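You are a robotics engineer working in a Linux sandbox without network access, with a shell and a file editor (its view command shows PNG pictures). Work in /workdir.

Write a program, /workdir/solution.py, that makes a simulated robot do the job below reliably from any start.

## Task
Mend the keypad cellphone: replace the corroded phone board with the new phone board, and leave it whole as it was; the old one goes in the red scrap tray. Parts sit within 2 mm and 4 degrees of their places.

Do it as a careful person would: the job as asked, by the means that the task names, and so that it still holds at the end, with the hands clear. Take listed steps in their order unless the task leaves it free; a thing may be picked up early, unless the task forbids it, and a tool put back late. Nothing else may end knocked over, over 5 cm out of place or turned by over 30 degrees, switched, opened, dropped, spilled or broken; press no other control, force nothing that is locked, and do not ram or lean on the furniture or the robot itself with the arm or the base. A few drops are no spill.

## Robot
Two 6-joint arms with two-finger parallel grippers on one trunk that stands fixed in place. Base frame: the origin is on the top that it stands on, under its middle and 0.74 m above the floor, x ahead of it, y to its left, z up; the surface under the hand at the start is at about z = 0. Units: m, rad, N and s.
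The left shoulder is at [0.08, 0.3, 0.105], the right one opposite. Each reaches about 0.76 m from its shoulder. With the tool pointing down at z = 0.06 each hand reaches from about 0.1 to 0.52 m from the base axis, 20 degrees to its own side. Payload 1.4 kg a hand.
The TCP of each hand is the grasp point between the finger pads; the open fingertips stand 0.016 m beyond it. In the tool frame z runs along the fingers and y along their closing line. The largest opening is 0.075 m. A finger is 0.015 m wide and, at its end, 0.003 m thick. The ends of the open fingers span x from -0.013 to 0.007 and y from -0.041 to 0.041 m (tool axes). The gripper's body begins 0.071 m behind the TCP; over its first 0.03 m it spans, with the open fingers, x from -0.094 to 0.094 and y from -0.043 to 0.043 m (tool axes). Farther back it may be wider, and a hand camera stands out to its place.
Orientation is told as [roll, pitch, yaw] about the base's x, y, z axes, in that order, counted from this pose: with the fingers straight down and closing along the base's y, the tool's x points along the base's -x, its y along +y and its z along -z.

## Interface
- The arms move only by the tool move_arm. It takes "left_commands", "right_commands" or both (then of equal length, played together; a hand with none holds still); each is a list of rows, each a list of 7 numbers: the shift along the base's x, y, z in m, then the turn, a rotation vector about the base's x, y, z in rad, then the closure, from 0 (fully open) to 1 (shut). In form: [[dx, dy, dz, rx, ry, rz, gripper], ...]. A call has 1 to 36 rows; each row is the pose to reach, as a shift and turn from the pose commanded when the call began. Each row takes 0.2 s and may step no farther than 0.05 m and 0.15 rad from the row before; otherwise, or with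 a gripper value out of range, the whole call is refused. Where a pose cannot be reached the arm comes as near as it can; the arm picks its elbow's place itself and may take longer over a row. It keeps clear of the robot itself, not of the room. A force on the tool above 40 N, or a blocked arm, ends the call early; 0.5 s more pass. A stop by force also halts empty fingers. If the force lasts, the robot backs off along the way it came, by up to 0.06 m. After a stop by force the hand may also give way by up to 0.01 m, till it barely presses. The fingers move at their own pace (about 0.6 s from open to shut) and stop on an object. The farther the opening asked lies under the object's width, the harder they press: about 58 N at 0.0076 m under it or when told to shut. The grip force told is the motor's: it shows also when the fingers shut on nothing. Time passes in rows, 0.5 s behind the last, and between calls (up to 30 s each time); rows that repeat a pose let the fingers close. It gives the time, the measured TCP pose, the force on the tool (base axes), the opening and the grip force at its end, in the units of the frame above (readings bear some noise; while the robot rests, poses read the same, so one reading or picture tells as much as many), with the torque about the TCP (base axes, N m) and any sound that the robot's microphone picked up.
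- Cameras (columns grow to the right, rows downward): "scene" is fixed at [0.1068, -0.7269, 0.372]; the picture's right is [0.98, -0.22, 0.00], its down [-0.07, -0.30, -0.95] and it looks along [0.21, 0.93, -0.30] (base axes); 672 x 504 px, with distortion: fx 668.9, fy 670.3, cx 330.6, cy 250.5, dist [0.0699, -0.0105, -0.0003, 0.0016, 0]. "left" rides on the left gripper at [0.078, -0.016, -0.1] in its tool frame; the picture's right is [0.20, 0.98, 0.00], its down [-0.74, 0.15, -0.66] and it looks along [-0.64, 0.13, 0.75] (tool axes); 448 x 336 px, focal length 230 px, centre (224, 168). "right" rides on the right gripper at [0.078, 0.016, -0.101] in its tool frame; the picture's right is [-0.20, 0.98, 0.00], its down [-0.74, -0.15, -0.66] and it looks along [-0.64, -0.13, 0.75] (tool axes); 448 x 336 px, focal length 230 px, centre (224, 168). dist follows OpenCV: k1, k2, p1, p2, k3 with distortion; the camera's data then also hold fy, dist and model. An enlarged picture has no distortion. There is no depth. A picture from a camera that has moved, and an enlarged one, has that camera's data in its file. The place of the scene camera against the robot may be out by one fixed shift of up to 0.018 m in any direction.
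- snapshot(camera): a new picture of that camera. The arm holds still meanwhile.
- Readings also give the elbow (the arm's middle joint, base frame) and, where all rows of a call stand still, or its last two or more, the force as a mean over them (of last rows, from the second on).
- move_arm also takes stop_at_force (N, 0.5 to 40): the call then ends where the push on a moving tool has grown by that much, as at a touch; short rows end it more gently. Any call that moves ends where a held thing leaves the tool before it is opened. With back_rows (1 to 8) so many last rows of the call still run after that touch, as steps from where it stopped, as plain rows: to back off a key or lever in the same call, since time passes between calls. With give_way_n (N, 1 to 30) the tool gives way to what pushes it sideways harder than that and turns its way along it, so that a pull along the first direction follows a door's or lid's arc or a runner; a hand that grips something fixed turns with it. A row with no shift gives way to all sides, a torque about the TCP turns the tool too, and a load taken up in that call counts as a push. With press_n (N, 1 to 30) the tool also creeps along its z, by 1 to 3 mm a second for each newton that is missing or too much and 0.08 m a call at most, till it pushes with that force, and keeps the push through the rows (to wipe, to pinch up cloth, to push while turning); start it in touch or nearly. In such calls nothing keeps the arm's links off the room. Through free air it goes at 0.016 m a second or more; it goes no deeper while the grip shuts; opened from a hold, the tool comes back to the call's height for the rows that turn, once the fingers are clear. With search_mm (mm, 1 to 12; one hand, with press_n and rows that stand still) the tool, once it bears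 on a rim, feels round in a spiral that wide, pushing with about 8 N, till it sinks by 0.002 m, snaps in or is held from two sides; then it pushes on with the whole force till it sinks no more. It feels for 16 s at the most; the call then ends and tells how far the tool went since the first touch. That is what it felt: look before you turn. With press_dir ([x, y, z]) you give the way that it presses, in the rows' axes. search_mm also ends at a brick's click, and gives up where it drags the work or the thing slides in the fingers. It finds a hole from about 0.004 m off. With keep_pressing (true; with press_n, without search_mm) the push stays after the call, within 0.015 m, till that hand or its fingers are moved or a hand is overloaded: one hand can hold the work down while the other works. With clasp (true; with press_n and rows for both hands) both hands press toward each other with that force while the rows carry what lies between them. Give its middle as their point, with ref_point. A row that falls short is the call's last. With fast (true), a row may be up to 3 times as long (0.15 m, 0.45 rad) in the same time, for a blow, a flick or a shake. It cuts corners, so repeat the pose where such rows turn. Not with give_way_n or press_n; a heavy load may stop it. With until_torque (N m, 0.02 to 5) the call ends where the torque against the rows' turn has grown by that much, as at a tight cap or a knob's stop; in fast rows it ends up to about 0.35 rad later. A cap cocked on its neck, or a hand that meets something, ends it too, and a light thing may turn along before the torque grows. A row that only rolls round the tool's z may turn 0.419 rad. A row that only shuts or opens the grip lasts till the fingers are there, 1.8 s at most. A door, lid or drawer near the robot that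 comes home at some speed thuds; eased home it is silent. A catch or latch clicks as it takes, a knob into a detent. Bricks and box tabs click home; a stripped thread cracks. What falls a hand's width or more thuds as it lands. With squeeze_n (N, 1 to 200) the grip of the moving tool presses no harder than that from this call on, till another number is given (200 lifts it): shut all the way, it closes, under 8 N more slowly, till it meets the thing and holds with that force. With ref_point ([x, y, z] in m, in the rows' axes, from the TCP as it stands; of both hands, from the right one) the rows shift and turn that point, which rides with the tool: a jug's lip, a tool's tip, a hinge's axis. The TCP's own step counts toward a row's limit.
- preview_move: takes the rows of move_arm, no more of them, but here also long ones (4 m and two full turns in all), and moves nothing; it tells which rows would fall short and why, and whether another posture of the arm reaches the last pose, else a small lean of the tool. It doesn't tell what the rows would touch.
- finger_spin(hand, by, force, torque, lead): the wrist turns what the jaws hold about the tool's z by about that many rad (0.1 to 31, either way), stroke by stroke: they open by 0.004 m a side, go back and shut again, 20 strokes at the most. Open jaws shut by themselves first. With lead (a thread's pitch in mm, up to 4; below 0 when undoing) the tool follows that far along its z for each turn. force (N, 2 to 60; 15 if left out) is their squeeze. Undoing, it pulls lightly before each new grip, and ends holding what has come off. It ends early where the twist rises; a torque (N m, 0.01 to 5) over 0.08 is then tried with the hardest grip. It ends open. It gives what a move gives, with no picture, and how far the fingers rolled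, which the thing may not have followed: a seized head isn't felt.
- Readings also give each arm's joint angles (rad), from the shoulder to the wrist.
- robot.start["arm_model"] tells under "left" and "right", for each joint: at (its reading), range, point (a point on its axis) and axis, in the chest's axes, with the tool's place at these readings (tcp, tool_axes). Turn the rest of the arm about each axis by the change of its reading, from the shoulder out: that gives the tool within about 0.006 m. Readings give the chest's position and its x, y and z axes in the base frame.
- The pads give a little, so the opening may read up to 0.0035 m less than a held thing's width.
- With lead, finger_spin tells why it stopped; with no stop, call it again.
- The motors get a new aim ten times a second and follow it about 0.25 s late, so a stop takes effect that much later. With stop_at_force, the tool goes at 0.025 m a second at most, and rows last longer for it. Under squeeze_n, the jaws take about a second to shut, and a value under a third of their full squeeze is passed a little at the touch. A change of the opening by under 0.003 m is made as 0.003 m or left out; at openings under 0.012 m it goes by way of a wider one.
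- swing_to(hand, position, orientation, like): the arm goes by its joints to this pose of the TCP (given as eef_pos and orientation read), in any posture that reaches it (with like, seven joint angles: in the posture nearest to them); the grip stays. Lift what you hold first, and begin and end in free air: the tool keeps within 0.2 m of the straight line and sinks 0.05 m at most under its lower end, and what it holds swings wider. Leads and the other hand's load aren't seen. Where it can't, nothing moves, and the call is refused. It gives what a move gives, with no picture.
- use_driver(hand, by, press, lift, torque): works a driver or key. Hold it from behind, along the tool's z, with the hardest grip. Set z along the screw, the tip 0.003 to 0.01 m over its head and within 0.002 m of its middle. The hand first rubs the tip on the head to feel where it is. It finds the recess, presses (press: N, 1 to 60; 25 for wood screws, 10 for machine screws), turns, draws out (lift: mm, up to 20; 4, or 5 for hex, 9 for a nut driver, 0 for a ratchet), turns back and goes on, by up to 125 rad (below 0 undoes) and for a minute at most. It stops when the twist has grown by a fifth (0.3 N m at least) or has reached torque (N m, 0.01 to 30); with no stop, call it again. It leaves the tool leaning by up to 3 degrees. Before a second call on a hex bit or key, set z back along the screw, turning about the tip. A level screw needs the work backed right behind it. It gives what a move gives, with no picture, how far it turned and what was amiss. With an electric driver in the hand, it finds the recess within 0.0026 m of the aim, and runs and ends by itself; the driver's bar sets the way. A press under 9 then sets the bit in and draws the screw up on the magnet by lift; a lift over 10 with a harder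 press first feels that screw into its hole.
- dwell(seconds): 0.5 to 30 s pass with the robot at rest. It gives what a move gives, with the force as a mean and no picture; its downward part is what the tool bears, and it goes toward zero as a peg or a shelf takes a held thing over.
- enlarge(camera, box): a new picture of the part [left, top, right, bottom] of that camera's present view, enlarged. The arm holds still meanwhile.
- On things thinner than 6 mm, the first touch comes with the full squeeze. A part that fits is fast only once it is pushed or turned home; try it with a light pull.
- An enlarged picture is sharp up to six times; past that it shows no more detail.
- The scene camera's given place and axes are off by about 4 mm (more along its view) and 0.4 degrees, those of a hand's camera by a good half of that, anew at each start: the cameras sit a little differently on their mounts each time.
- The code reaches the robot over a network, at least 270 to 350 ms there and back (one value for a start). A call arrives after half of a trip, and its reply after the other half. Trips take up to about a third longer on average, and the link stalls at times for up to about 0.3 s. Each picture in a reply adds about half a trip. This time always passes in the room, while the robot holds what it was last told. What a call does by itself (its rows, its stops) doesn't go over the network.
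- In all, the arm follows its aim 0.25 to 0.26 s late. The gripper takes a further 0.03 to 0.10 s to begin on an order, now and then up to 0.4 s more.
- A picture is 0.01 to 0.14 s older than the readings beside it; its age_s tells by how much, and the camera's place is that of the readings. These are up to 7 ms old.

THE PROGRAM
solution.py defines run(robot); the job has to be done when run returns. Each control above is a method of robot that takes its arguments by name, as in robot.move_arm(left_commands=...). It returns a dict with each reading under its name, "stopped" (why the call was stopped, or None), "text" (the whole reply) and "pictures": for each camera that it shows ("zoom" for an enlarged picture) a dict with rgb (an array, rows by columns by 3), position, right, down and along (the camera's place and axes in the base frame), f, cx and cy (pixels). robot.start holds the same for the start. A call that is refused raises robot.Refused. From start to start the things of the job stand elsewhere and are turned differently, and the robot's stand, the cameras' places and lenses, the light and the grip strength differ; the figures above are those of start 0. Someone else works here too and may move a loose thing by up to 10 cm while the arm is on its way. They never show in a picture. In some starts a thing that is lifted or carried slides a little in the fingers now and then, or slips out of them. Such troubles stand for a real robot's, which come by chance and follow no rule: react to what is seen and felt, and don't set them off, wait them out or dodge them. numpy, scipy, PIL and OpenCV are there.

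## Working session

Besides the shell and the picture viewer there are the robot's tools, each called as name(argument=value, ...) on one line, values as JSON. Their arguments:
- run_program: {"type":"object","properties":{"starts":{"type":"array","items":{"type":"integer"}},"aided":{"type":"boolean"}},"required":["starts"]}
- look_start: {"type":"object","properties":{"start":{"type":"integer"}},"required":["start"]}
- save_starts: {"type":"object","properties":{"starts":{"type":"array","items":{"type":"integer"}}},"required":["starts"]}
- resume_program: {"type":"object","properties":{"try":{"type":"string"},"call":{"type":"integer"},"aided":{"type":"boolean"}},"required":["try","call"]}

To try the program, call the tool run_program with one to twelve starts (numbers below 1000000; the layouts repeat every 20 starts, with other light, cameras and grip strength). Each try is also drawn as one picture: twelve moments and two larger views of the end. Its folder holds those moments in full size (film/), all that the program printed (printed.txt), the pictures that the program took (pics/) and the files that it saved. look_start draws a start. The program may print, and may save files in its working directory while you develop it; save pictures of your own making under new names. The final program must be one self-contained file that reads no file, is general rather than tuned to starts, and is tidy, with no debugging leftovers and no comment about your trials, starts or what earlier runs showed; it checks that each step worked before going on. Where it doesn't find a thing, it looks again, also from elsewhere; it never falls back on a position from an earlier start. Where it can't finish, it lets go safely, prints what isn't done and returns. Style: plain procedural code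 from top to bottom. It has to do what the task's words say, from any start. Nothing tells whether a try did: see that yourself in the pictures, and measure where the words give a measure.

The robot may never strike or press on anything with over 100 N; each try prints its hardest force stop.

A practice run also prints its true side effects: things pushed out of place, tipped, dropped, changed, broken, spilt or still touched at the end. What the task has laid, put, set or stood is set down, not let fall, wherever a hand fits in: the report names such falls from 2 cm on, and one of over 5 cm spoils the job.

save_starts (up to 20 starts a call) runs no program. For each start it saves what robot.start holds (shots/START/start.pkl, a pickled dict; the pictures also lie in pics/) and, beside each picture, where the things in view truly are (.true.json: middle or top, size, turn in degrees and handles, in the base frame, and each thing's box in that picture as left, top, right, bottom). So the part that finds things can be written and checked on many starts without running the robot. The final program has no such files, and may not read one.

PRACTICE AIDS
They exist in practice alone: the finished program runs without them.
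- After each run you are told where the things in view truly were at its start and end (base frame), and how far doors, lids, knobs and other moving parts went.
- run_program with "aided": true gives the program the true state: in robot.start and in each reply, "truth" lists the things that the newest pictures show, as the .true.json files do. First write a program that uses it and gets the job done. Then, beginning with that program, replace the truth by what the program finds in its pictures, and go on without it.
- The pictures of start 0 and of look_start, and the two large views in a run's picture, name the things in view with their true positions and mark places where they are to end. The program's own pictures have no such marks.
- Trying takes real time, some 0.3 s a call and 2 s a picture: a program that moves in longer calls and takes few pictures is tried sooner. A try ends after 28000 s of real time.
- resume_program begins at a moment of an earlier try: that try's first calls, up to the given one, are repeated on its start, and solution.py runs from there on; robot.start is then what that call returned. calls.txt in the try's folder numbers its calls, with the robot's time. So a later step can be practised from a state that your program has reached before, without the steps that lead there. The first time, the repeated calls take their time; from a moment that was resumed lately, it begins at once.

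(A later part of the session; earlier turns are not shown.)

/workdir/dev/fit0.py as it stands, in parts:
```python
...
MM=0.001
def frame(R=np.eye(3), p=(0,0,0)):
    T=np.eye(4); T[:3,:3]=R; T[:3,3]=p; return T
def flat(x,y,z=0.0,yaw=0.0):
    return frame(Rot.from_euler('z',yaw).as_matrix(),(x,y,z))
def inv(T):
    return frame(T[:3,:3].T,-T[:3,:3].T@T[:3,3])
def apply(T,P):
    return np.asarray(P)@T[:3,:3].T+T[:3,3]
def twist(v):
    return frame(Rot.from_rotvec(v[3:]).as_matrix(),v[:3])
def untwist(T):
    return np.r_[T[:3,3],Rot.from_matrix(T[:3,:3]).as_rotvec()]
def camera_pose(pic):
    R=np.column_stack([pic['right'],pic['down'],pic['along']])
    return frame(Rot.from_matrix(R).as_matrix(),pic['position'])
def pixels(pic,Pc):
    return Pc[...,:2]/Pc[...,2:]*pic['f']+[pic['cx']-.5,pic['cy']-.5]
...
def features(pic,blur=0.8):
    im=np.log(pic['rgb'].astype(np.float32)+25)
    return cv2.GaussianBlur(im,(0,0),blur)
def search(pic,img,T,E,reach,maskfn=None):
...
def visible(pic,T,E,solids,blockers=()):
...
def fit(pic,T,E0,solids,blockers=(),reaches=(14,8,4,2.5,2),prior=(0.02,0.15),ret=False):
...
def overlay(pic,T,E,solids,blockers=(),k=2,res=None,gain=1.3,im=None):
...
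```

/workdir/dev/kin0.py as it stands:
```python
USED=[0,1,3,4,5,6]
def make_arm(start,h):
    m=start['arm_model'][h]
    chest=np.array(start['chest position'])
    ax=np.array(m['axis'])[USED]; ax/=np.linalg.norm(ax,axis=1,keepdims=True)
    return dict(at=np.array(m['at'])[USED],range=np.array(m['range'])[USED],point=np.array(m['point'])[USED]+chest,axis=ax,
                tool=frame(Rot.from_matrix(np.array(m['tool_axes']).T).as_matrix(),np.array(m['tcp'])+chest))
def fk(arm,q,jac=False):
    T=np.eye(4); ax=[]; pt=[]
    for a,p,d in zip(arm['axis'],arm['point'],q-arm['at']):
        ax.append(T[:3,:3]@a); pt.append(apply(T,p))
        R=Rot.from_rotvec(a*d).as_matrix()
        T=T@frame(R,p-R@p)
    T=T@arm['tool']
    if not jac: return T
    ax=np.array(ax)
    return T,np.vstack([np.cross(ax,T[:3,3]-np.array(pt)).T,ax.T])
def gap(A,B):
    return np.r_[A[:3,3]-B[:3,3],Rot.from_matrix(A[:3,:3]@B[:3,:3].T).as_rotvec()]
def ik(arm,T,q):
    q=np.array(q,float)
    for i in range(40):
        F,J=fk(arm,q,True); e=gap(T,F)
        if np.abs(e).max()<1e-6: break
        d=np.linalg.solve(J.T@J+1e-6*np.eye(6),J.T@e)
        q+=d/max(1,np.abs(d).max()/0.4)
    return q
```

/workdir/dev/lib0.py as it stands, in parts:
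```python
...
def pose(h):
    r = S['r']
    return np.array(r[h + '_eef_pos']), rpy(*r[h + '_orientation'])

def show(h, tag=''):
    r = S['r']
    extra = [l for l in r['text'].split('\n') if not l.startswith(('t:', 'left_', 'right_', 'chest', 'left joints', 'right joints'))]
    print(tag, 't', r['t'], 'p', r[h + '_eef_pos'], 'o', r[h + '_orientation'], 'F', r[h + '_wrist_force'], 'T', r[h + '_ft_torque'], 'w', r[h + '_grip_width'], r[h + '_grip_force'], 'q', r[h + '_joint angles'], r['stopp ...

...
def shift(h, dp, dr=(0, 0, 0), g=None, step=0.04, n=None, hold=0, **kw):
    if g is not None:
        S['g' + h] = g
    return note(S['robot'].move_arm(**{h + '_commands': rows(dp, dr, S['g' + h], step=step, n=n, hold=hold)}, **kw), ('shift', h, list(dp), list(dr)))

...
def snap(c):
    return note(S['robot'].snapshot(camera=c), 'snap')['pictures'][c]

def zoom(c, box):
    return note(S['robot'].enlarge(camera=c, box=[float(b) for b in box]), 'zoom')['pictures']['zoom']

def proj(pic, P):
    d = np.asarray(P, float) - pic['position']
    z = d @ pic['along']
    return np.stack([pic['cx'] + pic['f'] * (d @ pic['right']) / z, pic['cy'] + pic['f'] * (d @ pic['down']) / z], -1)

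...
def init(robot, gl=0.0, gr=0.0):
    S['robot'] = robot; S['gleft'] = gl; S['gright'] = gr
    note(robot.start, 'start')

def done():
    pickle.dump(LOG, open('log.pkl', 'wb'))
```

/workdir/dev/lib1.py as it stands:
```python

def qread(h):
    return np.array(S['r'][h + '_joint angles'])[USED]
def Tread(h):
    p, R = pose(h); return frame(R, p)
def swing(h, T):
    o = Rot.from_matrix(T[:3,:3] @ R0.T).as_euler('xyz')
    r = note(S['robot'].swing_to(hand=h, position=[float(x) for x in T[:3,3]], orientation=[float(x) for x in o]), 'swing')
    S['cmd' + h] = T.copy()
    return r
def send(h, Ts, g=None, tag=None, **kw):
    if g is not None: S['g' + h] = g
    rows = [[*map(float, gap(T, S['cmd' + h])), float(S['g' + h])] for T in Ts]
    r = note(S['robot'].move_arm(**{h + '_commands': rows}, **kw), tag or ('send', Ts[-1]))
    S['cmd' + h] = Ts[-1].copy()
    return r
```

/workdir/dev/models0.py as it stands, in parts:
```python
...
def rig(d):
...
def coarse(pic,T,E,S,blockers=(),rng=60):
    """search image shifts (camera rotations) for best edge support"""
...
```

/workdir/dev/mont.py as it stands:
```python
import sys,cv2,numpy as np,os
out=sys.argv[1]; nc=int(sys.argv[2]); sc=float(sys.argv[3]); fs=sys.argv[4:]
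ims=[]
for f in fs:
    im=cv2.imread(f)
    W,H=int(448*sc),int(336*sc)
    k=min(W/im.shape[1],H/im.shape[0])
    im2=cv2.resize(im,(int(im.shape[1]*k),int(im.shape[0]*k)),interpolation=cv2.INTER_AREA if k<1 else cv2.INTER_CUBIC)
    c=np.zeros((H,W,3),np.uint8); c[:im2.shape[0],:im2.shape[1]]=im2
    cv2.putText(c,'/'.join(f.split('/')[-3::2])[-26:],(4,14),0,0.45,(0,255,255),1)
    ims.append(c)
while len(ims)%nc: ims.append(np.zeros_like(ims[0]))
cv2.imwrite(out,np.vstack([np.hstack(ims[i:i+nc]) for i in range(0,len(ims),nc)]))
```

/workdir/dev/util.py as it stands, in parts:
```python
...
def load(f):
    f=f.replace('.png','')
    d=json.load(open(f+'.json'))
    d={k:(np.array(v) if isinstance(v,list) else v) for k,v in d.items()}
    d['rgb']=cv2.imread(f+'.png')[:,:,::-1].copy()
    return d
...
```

```bash
cd /workdir/dev; cat > t5.py <<'EOF'
from ba import *
from models0 import *
import pickle,glob
exec(open('kin0.py').read())
np.set_printoptions(precision=4,suppress=True,linewidth=200)
R0=np.diag([-1.,1,-1])
D=pickle.load(open('ba1.pkl','rb'))[0]
E,S=rig(D)
for run,s,y in [('007_start0',0,.03),('007_start4',4,.08)]:
    st=pickle.load(open(f'../shots/{s}/start.pkl','rb')); arm=make_arm(st,'left')
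    X=inv(arm['tool'])@camera_pose(st['pictures']['left']); print(untwist(X))
    W=flat(.375,y,0,-np.pi/2); Cor=np.eye(4) if s==4 else None
    for f in sorted(glob.glob(f'../runs/{run}/pics/*zoom.png')):
        p=load(f); Cr=camera_pose(p)
        if Cor is None: T=inv(frame(Rot.from_rotvec(np.radians([2.5,4.3,-5])).as_matrix()@Cr[:3,:3],Cr[:3,3]+[.025,.007,.003]))@W
        else: T=inv(Cr@Cor)@W
        T=coarse(p,T,E,S,rng=20)
        r=fit(p,T,E,S,reaches=(5,3,2),prior=(.02,.05)); C=W@inv(r['T']); Cor=inv(Cr)@C
        qr=ik(arm,Cr@inv(X),[.7,.6,1.1,1.4,1.57,-.8]); qt=ik(arm,C@inv(X),qr)
        print(f[-12:],round(r['share'],2),round(r['rms'],2),'q',qr.round(3),'dq',((qt-qr)*1000).round(0),'tcp',(gap(C@inv(X),Cr@inv(X))*1000).round(1),'sd',(r['sd']*1000).round(1))
for s in range(20):
    st=pickle.load(open(f'../shots/{s}/start.pkl','rb'))
    print([untwist(inv(make_arm(st,h)['tool'])@camera_pose(st['pictures'][h])) for h in('left','right')])
EOF
python3 t5.py
```

```text
[ 0.0789 -0.0162 -0.1014 -0.5984 -0.4881  1.3042]
011_zoom.png 0.81 0.3 q [ 0.763  0.563  1.161  1.389  1.574 -0.787] dq [ -28.   71. -101.  114.   -1. -118.] tcp [  8.   12.1  -0.5  55.6  63.2 -89.6] sd [0.1 0.1 0.2 3.5 2.9 1. ]
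017_zoom.png 0.82 0.31 q [ 0.773  0.563  1.175  1.386  1.6   -0.737] dq [ -30.   70.  -96.  112.   -2. -118.] tcp [  7.8  12.8  -0.8  57.8  67.9 -88.6] sd [0.1 0.1 0.2 3.6 2.9 1. ]
023_zoom.png 0.81 0.31 q [ 0.768  0.563  1.178  1.387  1.597 -0.758] dq [ -24.   70.  -99.  111.    1. -114.] tcp [  7.3  11.   -0.2  57.5  63.5 -89.9] sd [0.1 0.1 0.2 3.5 2.9 1. ]
029_zoom.png 0.74 0.32 q [ 0.76   0.561  1.17   1.391  1.587 -0.805] dq [ -23.   77. -113.  119.    3. -114.] tcp [  8.    9.8   0.7  57.9  60.8 -91.3] sd [0.1 0.1 0.2 3.6 2.9 1. ]
035_zoom.png 0.76 0.47 q [ 0.744  0.584  1.141  1.419  1.559 -0.856] dq [ -23.   78. -117.  119.    3. -114.] tcp [  8.    9.6   0.7  51.6  60.1 -90.7] sd [0.1 0.1 0.2 3.7 2.9 1.2]
041_zoom.png 0.8 0.33 q [ 0.732  0.607  1.121  1.44   1.542 -0.899] dq [ -30.   93. -142.  137.   -8. -123.] tcp [  9.1   9.7   0.4  43.   74.4 -92.1] sd [0.1 0.1 0.2 3.8 3.  1.2]
047_zoom.png 0.72 0.34 q [ 0.737  0.608  1.12   1.44   1.545 -0.879] dq [ -35.   98. -145.  144.  -12. -126.] tcp [  9.3  11.4  -0.4  45.1  83.2 -90.5] sd [0.1 0.1 0.2 3.6 3.  1.1]
053_zoom.png 0.74 0.46 q [ 0.743  0.607  1.138  1.427  1.55  -0.837] dq [ -29.   76. -110.  120.    0. -115.] tcp [  8.   12.   -0.1  49.4  67.8 -85.8] sd [0.1 0.1 0.2 3.7 3.3 1.2]
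[ 0.078  -0.0167 -0.1009 -0.6013 -0.4875  1.3026]
010_zoom.png 0.86 0.29 q [ 0.666  0.437  1.366  1.34   1.575 -0.885] dq [ -3.  -1.  -1.  22.  -9. -39.] tcp [ -2.7   2.7   0.9   5.   21.6 -35.8] sd [0.1 0.1 0.2 3.4 2.5 1.1]
017_zoom.png 0.8 0.24 q [ 0.676  0.427  1.398  1.314  1.603 -0.839] dq [ -2.  -7.  10.  13.  -5. -35.] tcp [ -2.8   3.2   0.3   6.3  16.2 -33.5] sd [0.1 0.1 0.2 3.4 2.5 1.1]
023_zoom.png 0.79 0.25 q [ 0.671  0.428  1.396  1.316  1.6   -0.85 ] dq [  4.  -7.   9.  11.  -2. -32.] tcp [ -3.4   1.6   0.6   6.9  12.7 -35.9] sd [0.1 0.1 0.2 3.4 2.5 1.1]
029_zoom.png 0.87 0.22 q [ 0.662  0.429  1.381  1.319  1.59  -0.897] dq [  2.  -6.   5.  11.  -2. -34.] tcp [ -2.3   1.5   0.9   5.9  10.1 -36.8] sd [0.1 0.1 0.2 3.3 2.5 1. ]
035_zoom.png 0.85 0.23 q [ 0.645  0.442  1.358  1.339  1.563 -0.949] dq [  3.  -9.  10.   7.   0. -34.] tcp [ -2.3   1.5   1.1   4.8   5.7 -36.8] sd [0.1 0.1 0.2 3.3 2.6 1.1]
041_zoom.png 0.82 0.23 q [ 0.633  0.466  1.336  1.36   1.541 -0.997] dq [  2.  -8.   8.   8.  -0. -35.] tcp [ -1.8   1.5   1.2   2.7   5.7 -37. ] sd [0.1 0.1 0.2 3.3 2.6 1. ]
047_zoom.png 0.84 0.22 q [ 0.636  0.466  1.332  1.361  1.543 -0.983] dq [ -2.  -8.   7.  12.  -3. -38.] tcp [ -2.    2.7   1.2   3.2  10.7 -36.1] sd [0.1 0.1 0.2 3.2 2.5 1. ]
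053_zoom.png 0.84 0.24 q [ 0.645  0.464  1.346  1.359  1.554 -0.934] dq [ -4.  -7.   9.  12.  -5. -37.] tcp [ -2.4   3.4   0.5   3.   15.2 -33.3] sd [0.1 0.1 0.2 3.2 2.5 1. ]
[array([ 0.0789, -0.0162, -0.1014, -0.5984, -0.4881,  1.3042]), array([ 0.0781,  0.0171, -0.1007, -0.514 , -0.633 ,  1.6905])]
[array([ 0.0782, -0.0155, -0.1013, -0.5981, -0.488 ,  1.3041]), array([ 0.0773,  0.016 , -0.1006, -0.5135, -0.6329,  1.6901])]
[array([ 0.0785, -0.0167, -0.1009, -0.6006, -0.4873,  1.304 ]), array([ 0.0798,  0.0171, -0.0995, -0.5161, -0.6319,  1.6899])]
[array([ 0.0779, -0.0169, -0.1012, -0.5982, -0.4881,  1.3025]), array([ 0.079 ,  0.0156, -0.1004, -0.5132, -0.6329,  1.6883])]
[array([ 0.078 , -0.0167, -0.1009, -0.6013, -0.4875,  1.3026]), array([ 0.079 ,  0.0162, -0.1001, -0.5167, -0.6313,  1.6885])]
[array([ 0.078 , -0.0165, -0.1011, -0.6015, -0.4877,  1.3029]), array([ 0.0786,  0.0158, -0.1007, -0.5171, -0.6318,  1.6895])]
[array([ 0.0781, -0.0155, -0.1009, -0.6004, -0.4899,  1.3029]), array([ 0.0775,  0.0165, -0.1003, -0.5162, -0.634 ,  1.6894])]
[array([ 0.0789, -0.0167, -0.1009, -0.5984, -0.489 ,  1.3035]), array([ 0.0788,  0.0169, -0.1004, -0.5142, -0.6337,  1.6899])]
[array([ 0.0776, -0.0156, -0.101 , -0.5999, -0.4886,  1.3058]), array([ 0.0775,  0.0157, -0.1007, -0.5151, -0.6327,  1.6918])]
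[array([ 0.0785, -0.0167, -0.1011, -0.5997, -0.4893,  1.3044]), array([ 0.079 ,  0.0162, -0.1005, -0.5154, -0.6338,  1.6904])]
[array([ 0.0789, -0.0164, -0.101 , -0.6005, -0.4859,  1.3037]), array([ 0.0783,  0.0173, -0.1005, -0.5152, -0.6301,  1.6899])]
[array([ 0.0786, -0.0167, -0.101 , -0.5985, -0.4859,  1.3031]), array([ 0.0791,  0.0167, -0.1007, -0.5135, -0.6307,  1.6896])]
[array([ 0.0776, -0.0165, -0.1012, -0.5983, -0.4879,  1.304 ]), array([ 0.0787,  0.0155, -0.1007, -0.5136, -0.6329,  1.6899])]
[array([ 0.0778, -0.0155, -0.1011, -0.5991, -0.4886,  1.3046]), array([ 0.0774,  0.016 , -0.1006, -0.5144, -0.6329,  1.6905])]
[array([ 0.0789, -0.0168, -0.101 , -0.6006, -0.4879,  1.3043]), array([ 0.0789,  0.0165, -0.1005, -0.5158, -0.632 ,  1.6903])]
[array([ 0.0779, -0.0155, -0.1011, -0.5971, -0.4868,  1.3047]), array([ 0.0772,  0.0155, -0.1003, -0.5123, -0.6318,  1.6907])]
[array([ 0.0788, -0.0167, -0.1009, -0.6   , -0.4884,  1.3058]), array([ 0.0785,  0.0168, -0.1003, -0.5152, -0.633 ,  1.692 ])]
[array([ 0.0779, -0.0155, -0.1012, -0.5979, -0.4881,  1.3049]), array([ 0.0771,  0.0157, -0.1005, -0.5131, -0.6329,  1.6906])]
[array([ 0.0776, -0.0168, -0.101 , -0.5998, -0.4879,  1.3043]), array([ 0.0787,  0.0155, -0.1004, -0.5149, -0.6321,  1.6902])]
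[array([ 0.0779, -0.0169, -0.1009, -0.5993, -0.4881,  1.3052]), array([ 0.0791,  0.0159, -0.1004, -0.5152, -0.6323,  1.6911])]
```

```bash
cd /workdir/dev; cat > t6.py <<'EOF'
from fit0 import *
import pickle,re
exec(open('kin0.py').read())
np.set_printoptions(precision=3,suppress=True,linewidth=200)
for run,s in [('007_start0',0),('007_start4',4)]:
    st=pickle.load(open(f'../shots/{s}/start.pkl','rb')); arm=make_arm(st,'left')
    A=[];B=[]
    for l in open(f'../runs/{run}/printed.txt'):
        v=[np.array([float(x) for x in g.replace(',',' ').split()]) for g in re.findall(r'\[([^\]]*)\]',l)] if l.startswith(('q0','step','dwell')) else None
        if l.startswith('q0'): q0=v[0]
        elif v:
            q=q0+(v[0]+v[1])/1000; J=fk(arm,q,True)[1]
            A.append(v[1]/1000); B.append(J.T@np.r_[v[2],v[3]])
    A=np.array(A);B=np.array(B)
    for j in range(6):
        X=np.c_[A[:,j],np.ones(len(A))]; c=np.linalg.lstsq(X,B[:,j],rcond=None)[0]
        print(j,c,'res',(B[:,j]-X@c).std().round(3),'-> mrad',((B[:,j]-X@c).std()/c[0]*1000).round(1))
EOF
python3 t6.py
cat > e4.py <<'EOF'

def run(robot):
    init(robot)
    h = 'left'
    shift(h, [-0.03, 0.12, 0.0], hold=3)
    for g in (0, 0.25, 0.5, 0.75, 1.0):
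        shift(h, [0, 0, 0], g=g, hold=4); show(h)
        snap(h)
        zoom(h, [134, 90, 314, 225])
    shift(h, [0, 0, 0], g=0.5, hold=4); show(h)
    p = snap('scene')
    u = proj(p, pose(h)[0] + [0, 0, 0.02]); w = 130
    zoom('scene', [u[0]-w/2, u[1]-w*3/8, u[0]+w/2, u[1]+w*3/8])
    for a in (0.8, 0.8):
        shift(h, [0, 0, 0], [0, 0, a], hold=4); show(h)
        zoom('scene', [u[0]-w/2, u[1]-w*3/8, u[0]+w/2, u[1]+w*3/8])
    done()
EOF
cat lib0.py fit0.py kin0.py lib1.py e4.py > ../solution.py
```

```text
0 [2.699 0.027] res 0.244 -> mrad 90.3
1 [-42.517   0.02 ] res 0.494 -> mrad -11.6
2 [130.91   -0.026] res 0.655 -> mrad 5.0
3 [-93.447  -0.073] res 0.503 -> mrad -5.4
4 [-5.301 -0.037] res 0.167 -> mrad -31.5
5 [20.63   0.024] res 0.12 -> mrad 5.8
0 [4.528 0.01 ] res 0.214 -> mrad 47.2
1 [-31.968   0.134] res 0.508 -> mrad -15.9
2 [112.85   -0.205] res 0.7 -> mrad 6.2
3 [-65.033   0.13 ] res 0.525 -> mrad -8.1
4 [-7.051 -0.049] res 0.142 -> mrad -20.1
5 [16.935 -0.003] res 0.136 -> mrad 8.0
```

run_program(starts=[11], aided=true)

```text
start 11: the program ran to its end; ended at 29 s after 23 calls; force stops 0; side effects: none; picture: runs/008_start11/film.png
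truly, at the start (base frame, m): new phone board middle [0.242, 0.236, 0.007], turned 6.0 degrees; blue back cover middle [0.375, 0.08, 0.028], turned -90.0 degrees; scrap top [0.292, -0.183, 0.004], turned -113.0 degrees; red scrap tray middle [0.292, -0.183, 0.013], turned -113.0 degrees; leaflet middle [0.592, 0.136, 0.133], turned -94.0 degrees
truly, at the end (base frame, m): new phone board middle [0.242, 0.236, 0.007], turned 6.0 degrees; blue back cover middle [0.375, 0.08, 0.028], turned -90.0 degrees; scrap top [0.292, -0.183, 0.004], turned -113.0 degrees; red scrap tray middle [0.292, -0.183, 0.013], turned -113.0 degrees; leaflet middle [0.592, 0.136, 0.133], turned -94.0 degrees
 t 4.0 p [0.3698, 0.4139, 0.1114] o [-0.021, 0.023, 0.019] F [7.1, 1.7, 1.6] T [0.0, 0.06, 0.08] w 0.075 0.0 q [-0.319, 0.415, 0.0, 1.381, 1.374, 1.559, -0.3] None []
 t 7.2 p [0.3696, 0.4139, 0.1114] o [-0.021, 0.023, 0.019] F [5.4, 1.8, 1.5] T [-0.01, 0.07, 0.04] w 0.056 0.1 q [-0.319, 0.414, 0.0, 1.381, 1.374, 1.559, -0.3] None []
 t 10.4 p [0.3695, 0.414, 0.1115] o [-0.021, 0.023, 0.016] F [5.8, 1.6, 1.3] T [0.0, 0.07, 0.06] w 0.038 0.0 q [-0.319, 0.414, 0.0, 1.382, 1.374, 1.559, -0.304] None []
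 t 13.7 p [0.3694, 0.414, 0.1115] o [-0.021, 0.023, 0.016] F [6.1, 1.3, 1.2] T [-0.04, 0.06, 0.03] w 0.019 0.2 q [-0.319, 0.414, 0.0, 1.382, 1.374, 1.559, -0.304] None []
 t 17.0 p [0.369, 0.4141, 0.1117] o [-0.021, 0.023, 0.016] F [5.6, 2.0, 1.6] T [-0.03, 0.1, 0.08] w 0.0 38.9 q [-0.319, 0.412, 0.0, 1.384, 1.374, 1.559, -0.304] None []
 t 20.6 p [0.3686, 0.4141, 0.1115] o [-0.021, 0.024, 0.018] F [1.1, 0.6, 0.6] T [-0.02, -0.01, 0.01] w 0.038 0.1 q [-0.319, 0.414, 0.0, 1.382, 1.375, 1.559, -0.302] None []
 t 24.8 p [0.3687, 0.4127, 0.1113] o [-0.004, 0.028, 0.791] F [7.8, 3.5, 2.2] T [0.01, 0.1, -0.05] w 0.038 0.0 q [-0.407, 0.4, 0.0, 1.403, 1.363, 1.557, 0.384] None []
 t 28.5 p [0.3701, 0.4101, 0.1124] o [0.012, 0.017, 1.59] F [7.0, 3.8, 2.1] T [-0.08, 0.06, -0.03] w 0.038 0.0 q [-0.468, 0.3, 0.0, 1.532, 1.328, 1.56, 1.122] None []
```

```bash
cd /workdir/runs/008_start11/pics; ls *.png | tr '\n' ' '; python3 /workdir/dev/mont.py /workdir/pics/a.png 3 1.2 $(ls *_left.png | sed -n '2p;4p;6p') $(ls *zoom.png | sed -n '1p;3p;5,8p')
```

```text
000_left.png 000_right.png 000_scene.png 003_left.png 004_zoom.png 007_left.png 008_zoom.png 010_left.png 011_zoom.png 014_left.png 015_zoom.png 017_left.png 018_zoom.png 021_scene.png 022_zoom.png 024_zoom.png 027_zoom.png 
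```

View /workdir/pics/a.png

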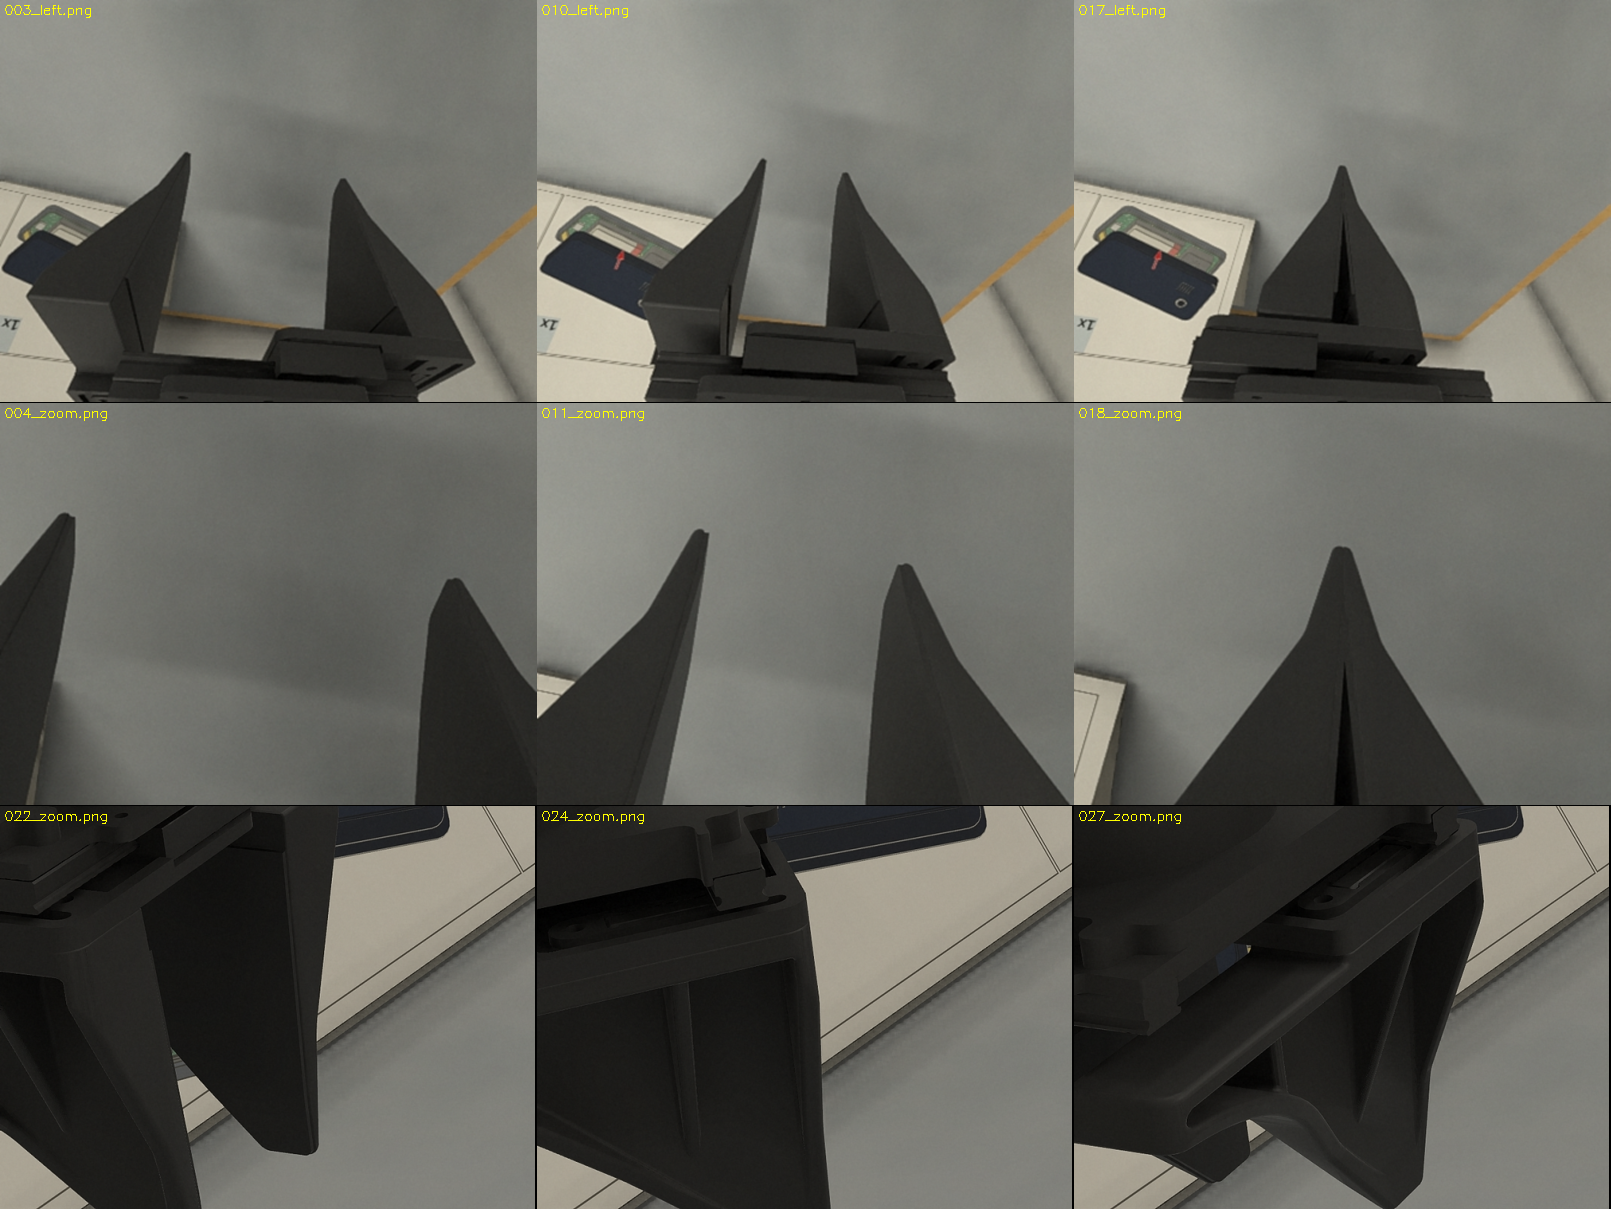

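```bash
cd /workdir/dev; python3 -c "
import cv2,numpy as np
ims=[]
for f in ['003_left','010_left']:
    im=cv2.imread(f'../runs/008_start11/pics/{f}.png')[110:336,10:410]
    im=cv2.resize(np.clip(255*(im/255.)**.5,0,255).astype(np.uint8),None,fx=3.5,fy=3.5,interpolation=cv2.INTER_CUBIC)
    for x in range(20,410,20): cv2.putText(im,str(x),(int((x-10)*3.5)-12,12),0,.4,(0,0,255),1); cv2.line(im,(int((x-10+.5)*3.5),14),(int((x-10+.5)*3.5),24),(0,0,255))
    for y in range(120,336,20): cv2.putText(im,str(y),(0,int((y-110)*3.5)),0,.4,(0,0,255),1); cv2.line(im,(25,int((y-110+.5)*3.5)),(35,int((y-110+.5)*3.5)),(0,0,255))
    ims.append(im)
cv2.imwrite('../pics/a.png',np.vstack(ims))
"
```

```text
(no output)
```

View /workdir/pics/a.png

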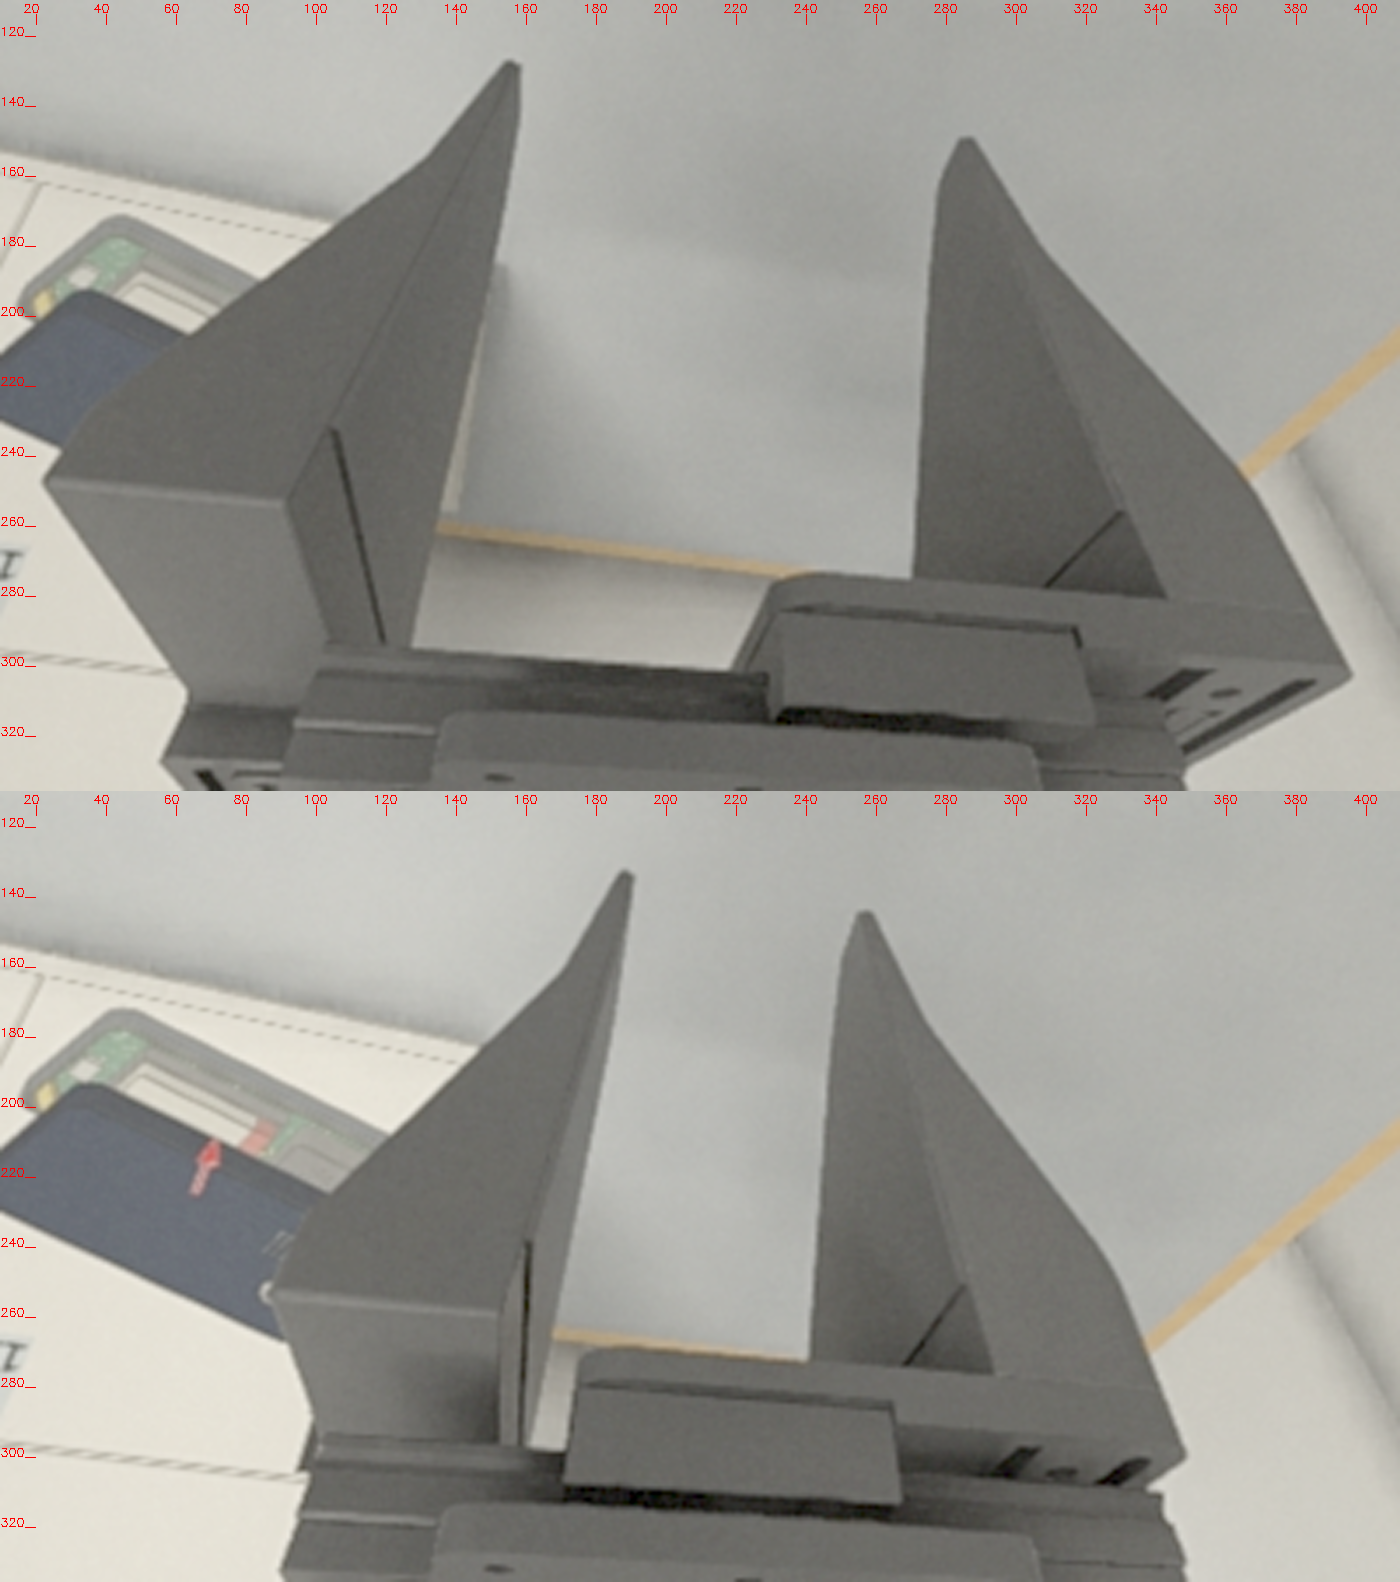

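```bash
cd /workdir/dev; cat > t7.py <<'EOF'
from ba import *
import pickle,glob
np.set_printoptions(precision=2,suppress=True,linewidth=200)
X={'left':twist(np.array([0.0782,-0.0163,-0.1011,-0.5995,-0.488,1.3042])),'right':twist(np.array([0.0784,0.0163,-0.1005,-0.5147,-0.6325,1.6903]))}
def tri(ua,ub,s):
    p=dict(f=230.2,cx=224,cy=168)
    f=lambda P: np.concatenate([pixels(p,apply(inv(X['left']),np.array([P[0],s*(P[1]+w/2),P[2]])*MM))-(np.array(u)/3.5+[10-.5,110-.5]) for u,w in((ua,75),((ub[0],ub[1]-791),37.7))])
    r=least_squares(f,[0,0,0]); return r.x
print('A',tri((90,412),(300,1225),-1),tri((1250,485),(1108,1262),1))
print('B',tri((428,157),(563,970),-1),tri((1048,255),(927,1023),1))
print('C',tri((506,61),(621,872),-1),tri((975,138),(873,912),1))
print('D',tri((521,64),(634,876),-1),tri((958,141),(858,913),1))
print('E',tri((520,112),(628,920),-1),tri((940,188),(842,958),1))
print('G',tri((334,430),(528,1242),-1),tri((1122,513),(964,1286),1))
V0=np.array([(9,27,-45),(6,6.5,-4),(5,2.5,15),(5,0,15.5),(-4,0,15.5),(-35,1.5,-30)],float)
NS=[14,10,2,5,16]
def edges(V,w):
    out=[]
    for s in(-1,1):
        P=np.c_[V[:,0],s*(V[:,1]+w/2),V[:,2]]*MM
        for a,b,n in zip(P[:-1],P[1:],NS):
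            t=(b-a)/np.linalg.norm(b-a)
            for k in np.linspace(.15,.85,n) if n>2 else (.35,.65): out.append([*(a+k*(b-a)),*(t*s),-1])
    return np.array(out)
V0[0]=tri((90,412),(300,1225),-1);V0[1]=tri((428,157),(563,970),-1);V0[2]=tri((506,61),(621,872),-1);V0[3]=tri((521,64),(634,876),-1);V0[4]=tri((520,112),(628,920),-1)
p=load('../runs/008_start11/pics/003_left')
f=lambda P: np.r_[np.concatenate([pixels(p,apply(inv(X['left']),np.array([P[0],s*(P[1]+37.5),P[2]])*MM))[:1]-(np.array(u)/3.5+[10-.5,110-.5])[:1] for u,s in(((413,640),-1),((913,640),1))]),pixels(p,apply(inv(X['left']),np.array([P[0],-(P[1]+37.5),P[2]])*MM))[1]-(640/3.5+109.5)]
V0[5]=least_squares(f,[-30,0,-30]).x; print(V0)
views=[]
for f,w in zip(['004','008','011','015','003','007','010'],[75,56.2,37.6,18.9,75,56.2,37.6]):
    p=load(glob.glob(f'../runs/008_start11/pics/{f}_*png')[0]); views.append(dict(p=p,w=w,g=0,h='left'))
TT=[inv(X['left'])]
V=V0.copy()
for rd,reach in enumerate((5,3,2,2)):
    obs=[]
    for v in views:
        E=edges(V,v['w']); T=TT[0]; idx=np.where(visible(v['p'],T,E,[]))[0]
        u,n,pos,st=search(v['p'],features(v['p']),T,E[idx],reach)
        sc=st*np.exp(-.5*(pos/(reach*.7))**2); k=sc.argmax(1); i=np.arange(len(idx)); ok=sc[i,k]>.1
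        obs.append((idx[ok],(u+n*pos[i,k][:,None])[ok],n[ok]))
    def res(x):
        T=twist(np.r_[0,0,0,x[18:21]*1e-3])@inv(X['left'])@twist(np.r_[0,x[21]*1e-3,0,0,0,0])
        return np.concatenate([((pixels(v['p'],apply(T,edges(x[:18].reshape(6,3),v['w'])[idx,:3]))-u)*n).sum(1) for v,(idx,u,n) in zip(views,obs)]+[(x[:18]-V0.ravel())*.1,x[18:21]/4])
    r=least_squares(res,np.r_[V.ravel(),0,0,0,0],loss='cauchy',f_scale=.5); x=r.x;V=x[:18].reshape(6,3)
    TT=[twist(np.r_[0,0,0,x[18:21]*1e-3])@inv(X['left'])@twist(np.r_[0,x[21]*1e-3,0,0,0,0])]
    print(r.cost,np.median(np.abs(r.fun)),sum(len(o[0]) for o in obs),x[18:])
print(V)
ims=[overlay(v['p'],TT[0],edges(V,v['w']),[],k=1.5) for v in (views[0],views[2],views[4],views[6])]
cv2.imwrite('../pics/a.png',np.vstack([np.hstack(ims[:2]),np.hstack(ims[2:])]))
offs=[]
for s in range(20):
    st=pickle.load(open(f'../shots/{s}/start.pkl','rb'))
    for h in X:
        r=fit(st['pictures'][h],inv(X[h]),edges(V,75),[],reaches=(12,8,4,2),prior=(.005,.003))
        d=inv(r['T'])[:3,3]-X[h][:3,3]; offs.append(d*1000); print(s,h,round(r['share'],2),round(r['rms'],2),d*1000,r['sd']*1000)
print(np.mean(offs,0),np.std(offs,0))
pickle.dump(V,open('finger.pkl','wb'))
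EOF
python3 t7.py
```

```text
A [  2.8   26.18 -57.03] [  2.4   23.82 -50.05]
B [  1.63   8.64 -12.24] [  6.21   5.62 -17.37]
C [ 3.19  3.52 12.6 ] [ 3.69  2.12 13.  ]
D [ 2.24  1.37 13.73] [ 1.47  0.26 14.9 ]
E [-7.65  1.42 14.26] [-6.68 -0.66 11.57]
G [  3.03   4.64 -56.29] [  3.45   4.09 -56.08]
[[  2.8   26.18 -57.03]
 [  1.63   8.64 -12.24]
 [  3.19   3.52  12.6 ]
 [  2.24   1.37  13.73]
 [ -7.65   1.42  14.26]
 [-59.69   2.33 -52.43]]
31.156070800642333 0.2357197713616767 488 [ 0.18 -1.86 -7.39 -0.35]
28.721052530728986 0.23363671246070677 523 [ 0.22 -2.25 -8.16 -0.33]
28.319567673200538 0.2171785516752321 525 [ 0.19 -3.21 -7.7  -0.21]
28.273152665291782 0.23642474842215117 525 [ 0.19 -2.89 -7.65 -0.25]
[[  3.51  25.88 -57.14]
 [  3.48   7.81 -14.03]
 [  3.44   2.81  13.97]
 [  2.39   0.18  13.65]
 [-11.23  -0.35   9.48]
 [-63.36   3.17 -49.55]]
0 left 0.93 0.23 [-2.06 -0.08 -3.05] [0.2  0.14 0.46 2.26 2.69 2.67]
0 right 0.97 0.16 [-0.23  2.46 -3.28] [0.2  0.13 0.44 2.3  2.7  2.63]
1 left 0.79 0.19 [-1.34  0.7  -0.03] [0.21 0.14 0.48 2.45 2.74 2.63]
1 right 0.99 0.14 [-2.02  0.25 -2.41] [0.19 0.13 0.42 2.19 2.64 2.62]
2 left 0.98 0.22 [ 1.21  0.75 -3.65] [0.21 0.13 0.45 2.21 2.68 2.65]
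2 right 0.98 0.21 [-4.51 -0.67 -3.48] [0.19 0.13 0.44 2.24 2.65 2.63]
3 left 0.94 0.2 [-1.58  2.56 -3.57] [0.19 0.13 0.45 2.33 2.7  2.64]
3 right 0.97 0.19 [-3.04 -0.09 -3.6 ] [0.19 0.13 0.44 2.33 2.69 2.63]
4 left 0.94 0.2 [-0.12 -4.09 -3.17] [0.21 0.14 0.48 2.25 2.7  2.7 ]
4 right 0.98 0.15 [-4.98  0.65 -3.72] [0.19 0.13 0.43 2.22 2.62 2.61]
5 left 0.86 0.2 [-2.    2.02 -1.91] [0.2  0.13 0.45 2.42 2.73 2.63]
5 right 0.98 0.15 [ 0.11  1.77 -9.45] [0.21 0.13 0.47 2.25 2.68 2.64]
6 left 0.98 0.19 [-4.35 -2.24  0.72] [0.19 0.13 0.41 2.2  2.63 2.61]
6 right 0.97 0.18 [-2.16 -1.81  0.88] [0.19 0.13 0.41 2.3  2.68 2.61]
7 left 0.93 0.19 [-3.04  1.44  0.29] [0.19 0.13 0.43 2.24 2.66 2.61]
7 right 0.98 0.23 [-1.13  2.74 -4.81] [0.21 0.13 0.45 2.23 2.68 2.64]
8 left 0.81 0.19 [-0.71 -1.69 -5.28] [0.21 0.14 0.49 2.36 2.69 2.64]
8 right 0.98 0.18 [-1.84 -0.53 -2.91] [0.19 0.13 0.43 2.2  2.64 2.62]
9 left 0.99 0.15 [-4.03  1.54  0.84] [0.18 0.13 0.41 2.21 2.62 2.6 ]
9 right 0.88 0.19 [-3.92 -1.19 -1.61] [0.19 0.13 0.44 2.4  2.68 2.62]
10 left 0.93 0.19 [-5.37  1.69 -0.07] [0.19 0.13 0.44 2.2  2.6  2.62]
10 right 0.86 0.19 [-6.26 -2.21  3.13] [0.19 0.16 0.45 2.24 2.71 2.75]
11 left 0.89 0.27 [-0.12  0.39  0.45] [0.21 0.14 0.46 2.39 2.73 2.65]
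11 right 0.99 0.16 [-3.17  0.37 -2.11] [0.19 0.13 0.43 2.19 2.63 2.62]
12 left 0.86 0.24 [-1.66  1.14  0.22] [0.21 0.15 0.45 2.22 2.69 2.65]
12 right 0.98 0.17 [-1.98  1.12 -5.43] [0.2  0.13 0.45 2.23 2.65 2.63]
13 left 0.84 0.18 [ 0.47 -0.3  -2.82] [0.21 0.14 0.46 2.25 2.66 2.64]
13 right 0.98 0.15 [-2.56 -0.25 -3.74] [0.19 0.13 0.44 2.2  2.64 2.63]
14 left 0.83 0.22 [-3.02 -1.6  -2.09] [0.21 0.14 0.5  2.32 2.69 2.65]
14 right 0.98 0.13 [-0.64  0.7  -4.52] [0.2  0.13 0.44 2.2  2.65 2.63]
15 left 0.99 0.18 [-3.71  1.19  1.4 ] [0.18 0.13 0.41 2.17 2.62 2.61]
15 right 0.86 0.21 [-3.57 -2.69 -0.64] [0.2  0.14 0.45 2.37 2.67 2.63]
16 left 0.89 0.2 [-0.65 -0.4  -3.28] [0.21 0.13 0.47 2.36 2.72 2.66]
16 right 0.98 0.19 [-0.66  0.34 -3.75] [0.2  0.13 0.44 2.21 2.66 2.64]
17 left 0.72 0.29 [-2.61 -1.02  1.13] [0.22 0.14 0.49 2.31 2.67 2.64]
17 right 0.98 0.15 [-3.32 -1.09 -4.75] [0.19 0.13 0.44 2.21 2.64 2.62]
18 left 0.85 0.2 [-3.85 -1.92 -0.44] [0.2  0.14 0.45 2.39 2.71 2.63]
18 right 0.96 0.18 [-2.25 -1.83 -3.59] [0.19 0.13 0.44 2.26 2.67 2.63]
19 left 0.74 0.24 [-3.06 -2.67 -4.29] [0.22 0.14 0.53 2.48 2.74 2.66]
19 right 0.99 0.14 [-2.8   0.15 -0.11] [0.19 0.13 0.41 2.17 2.62 2.62]
[-2.31 -0.11 -2.21] [1.67 1.6  2.43]
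```

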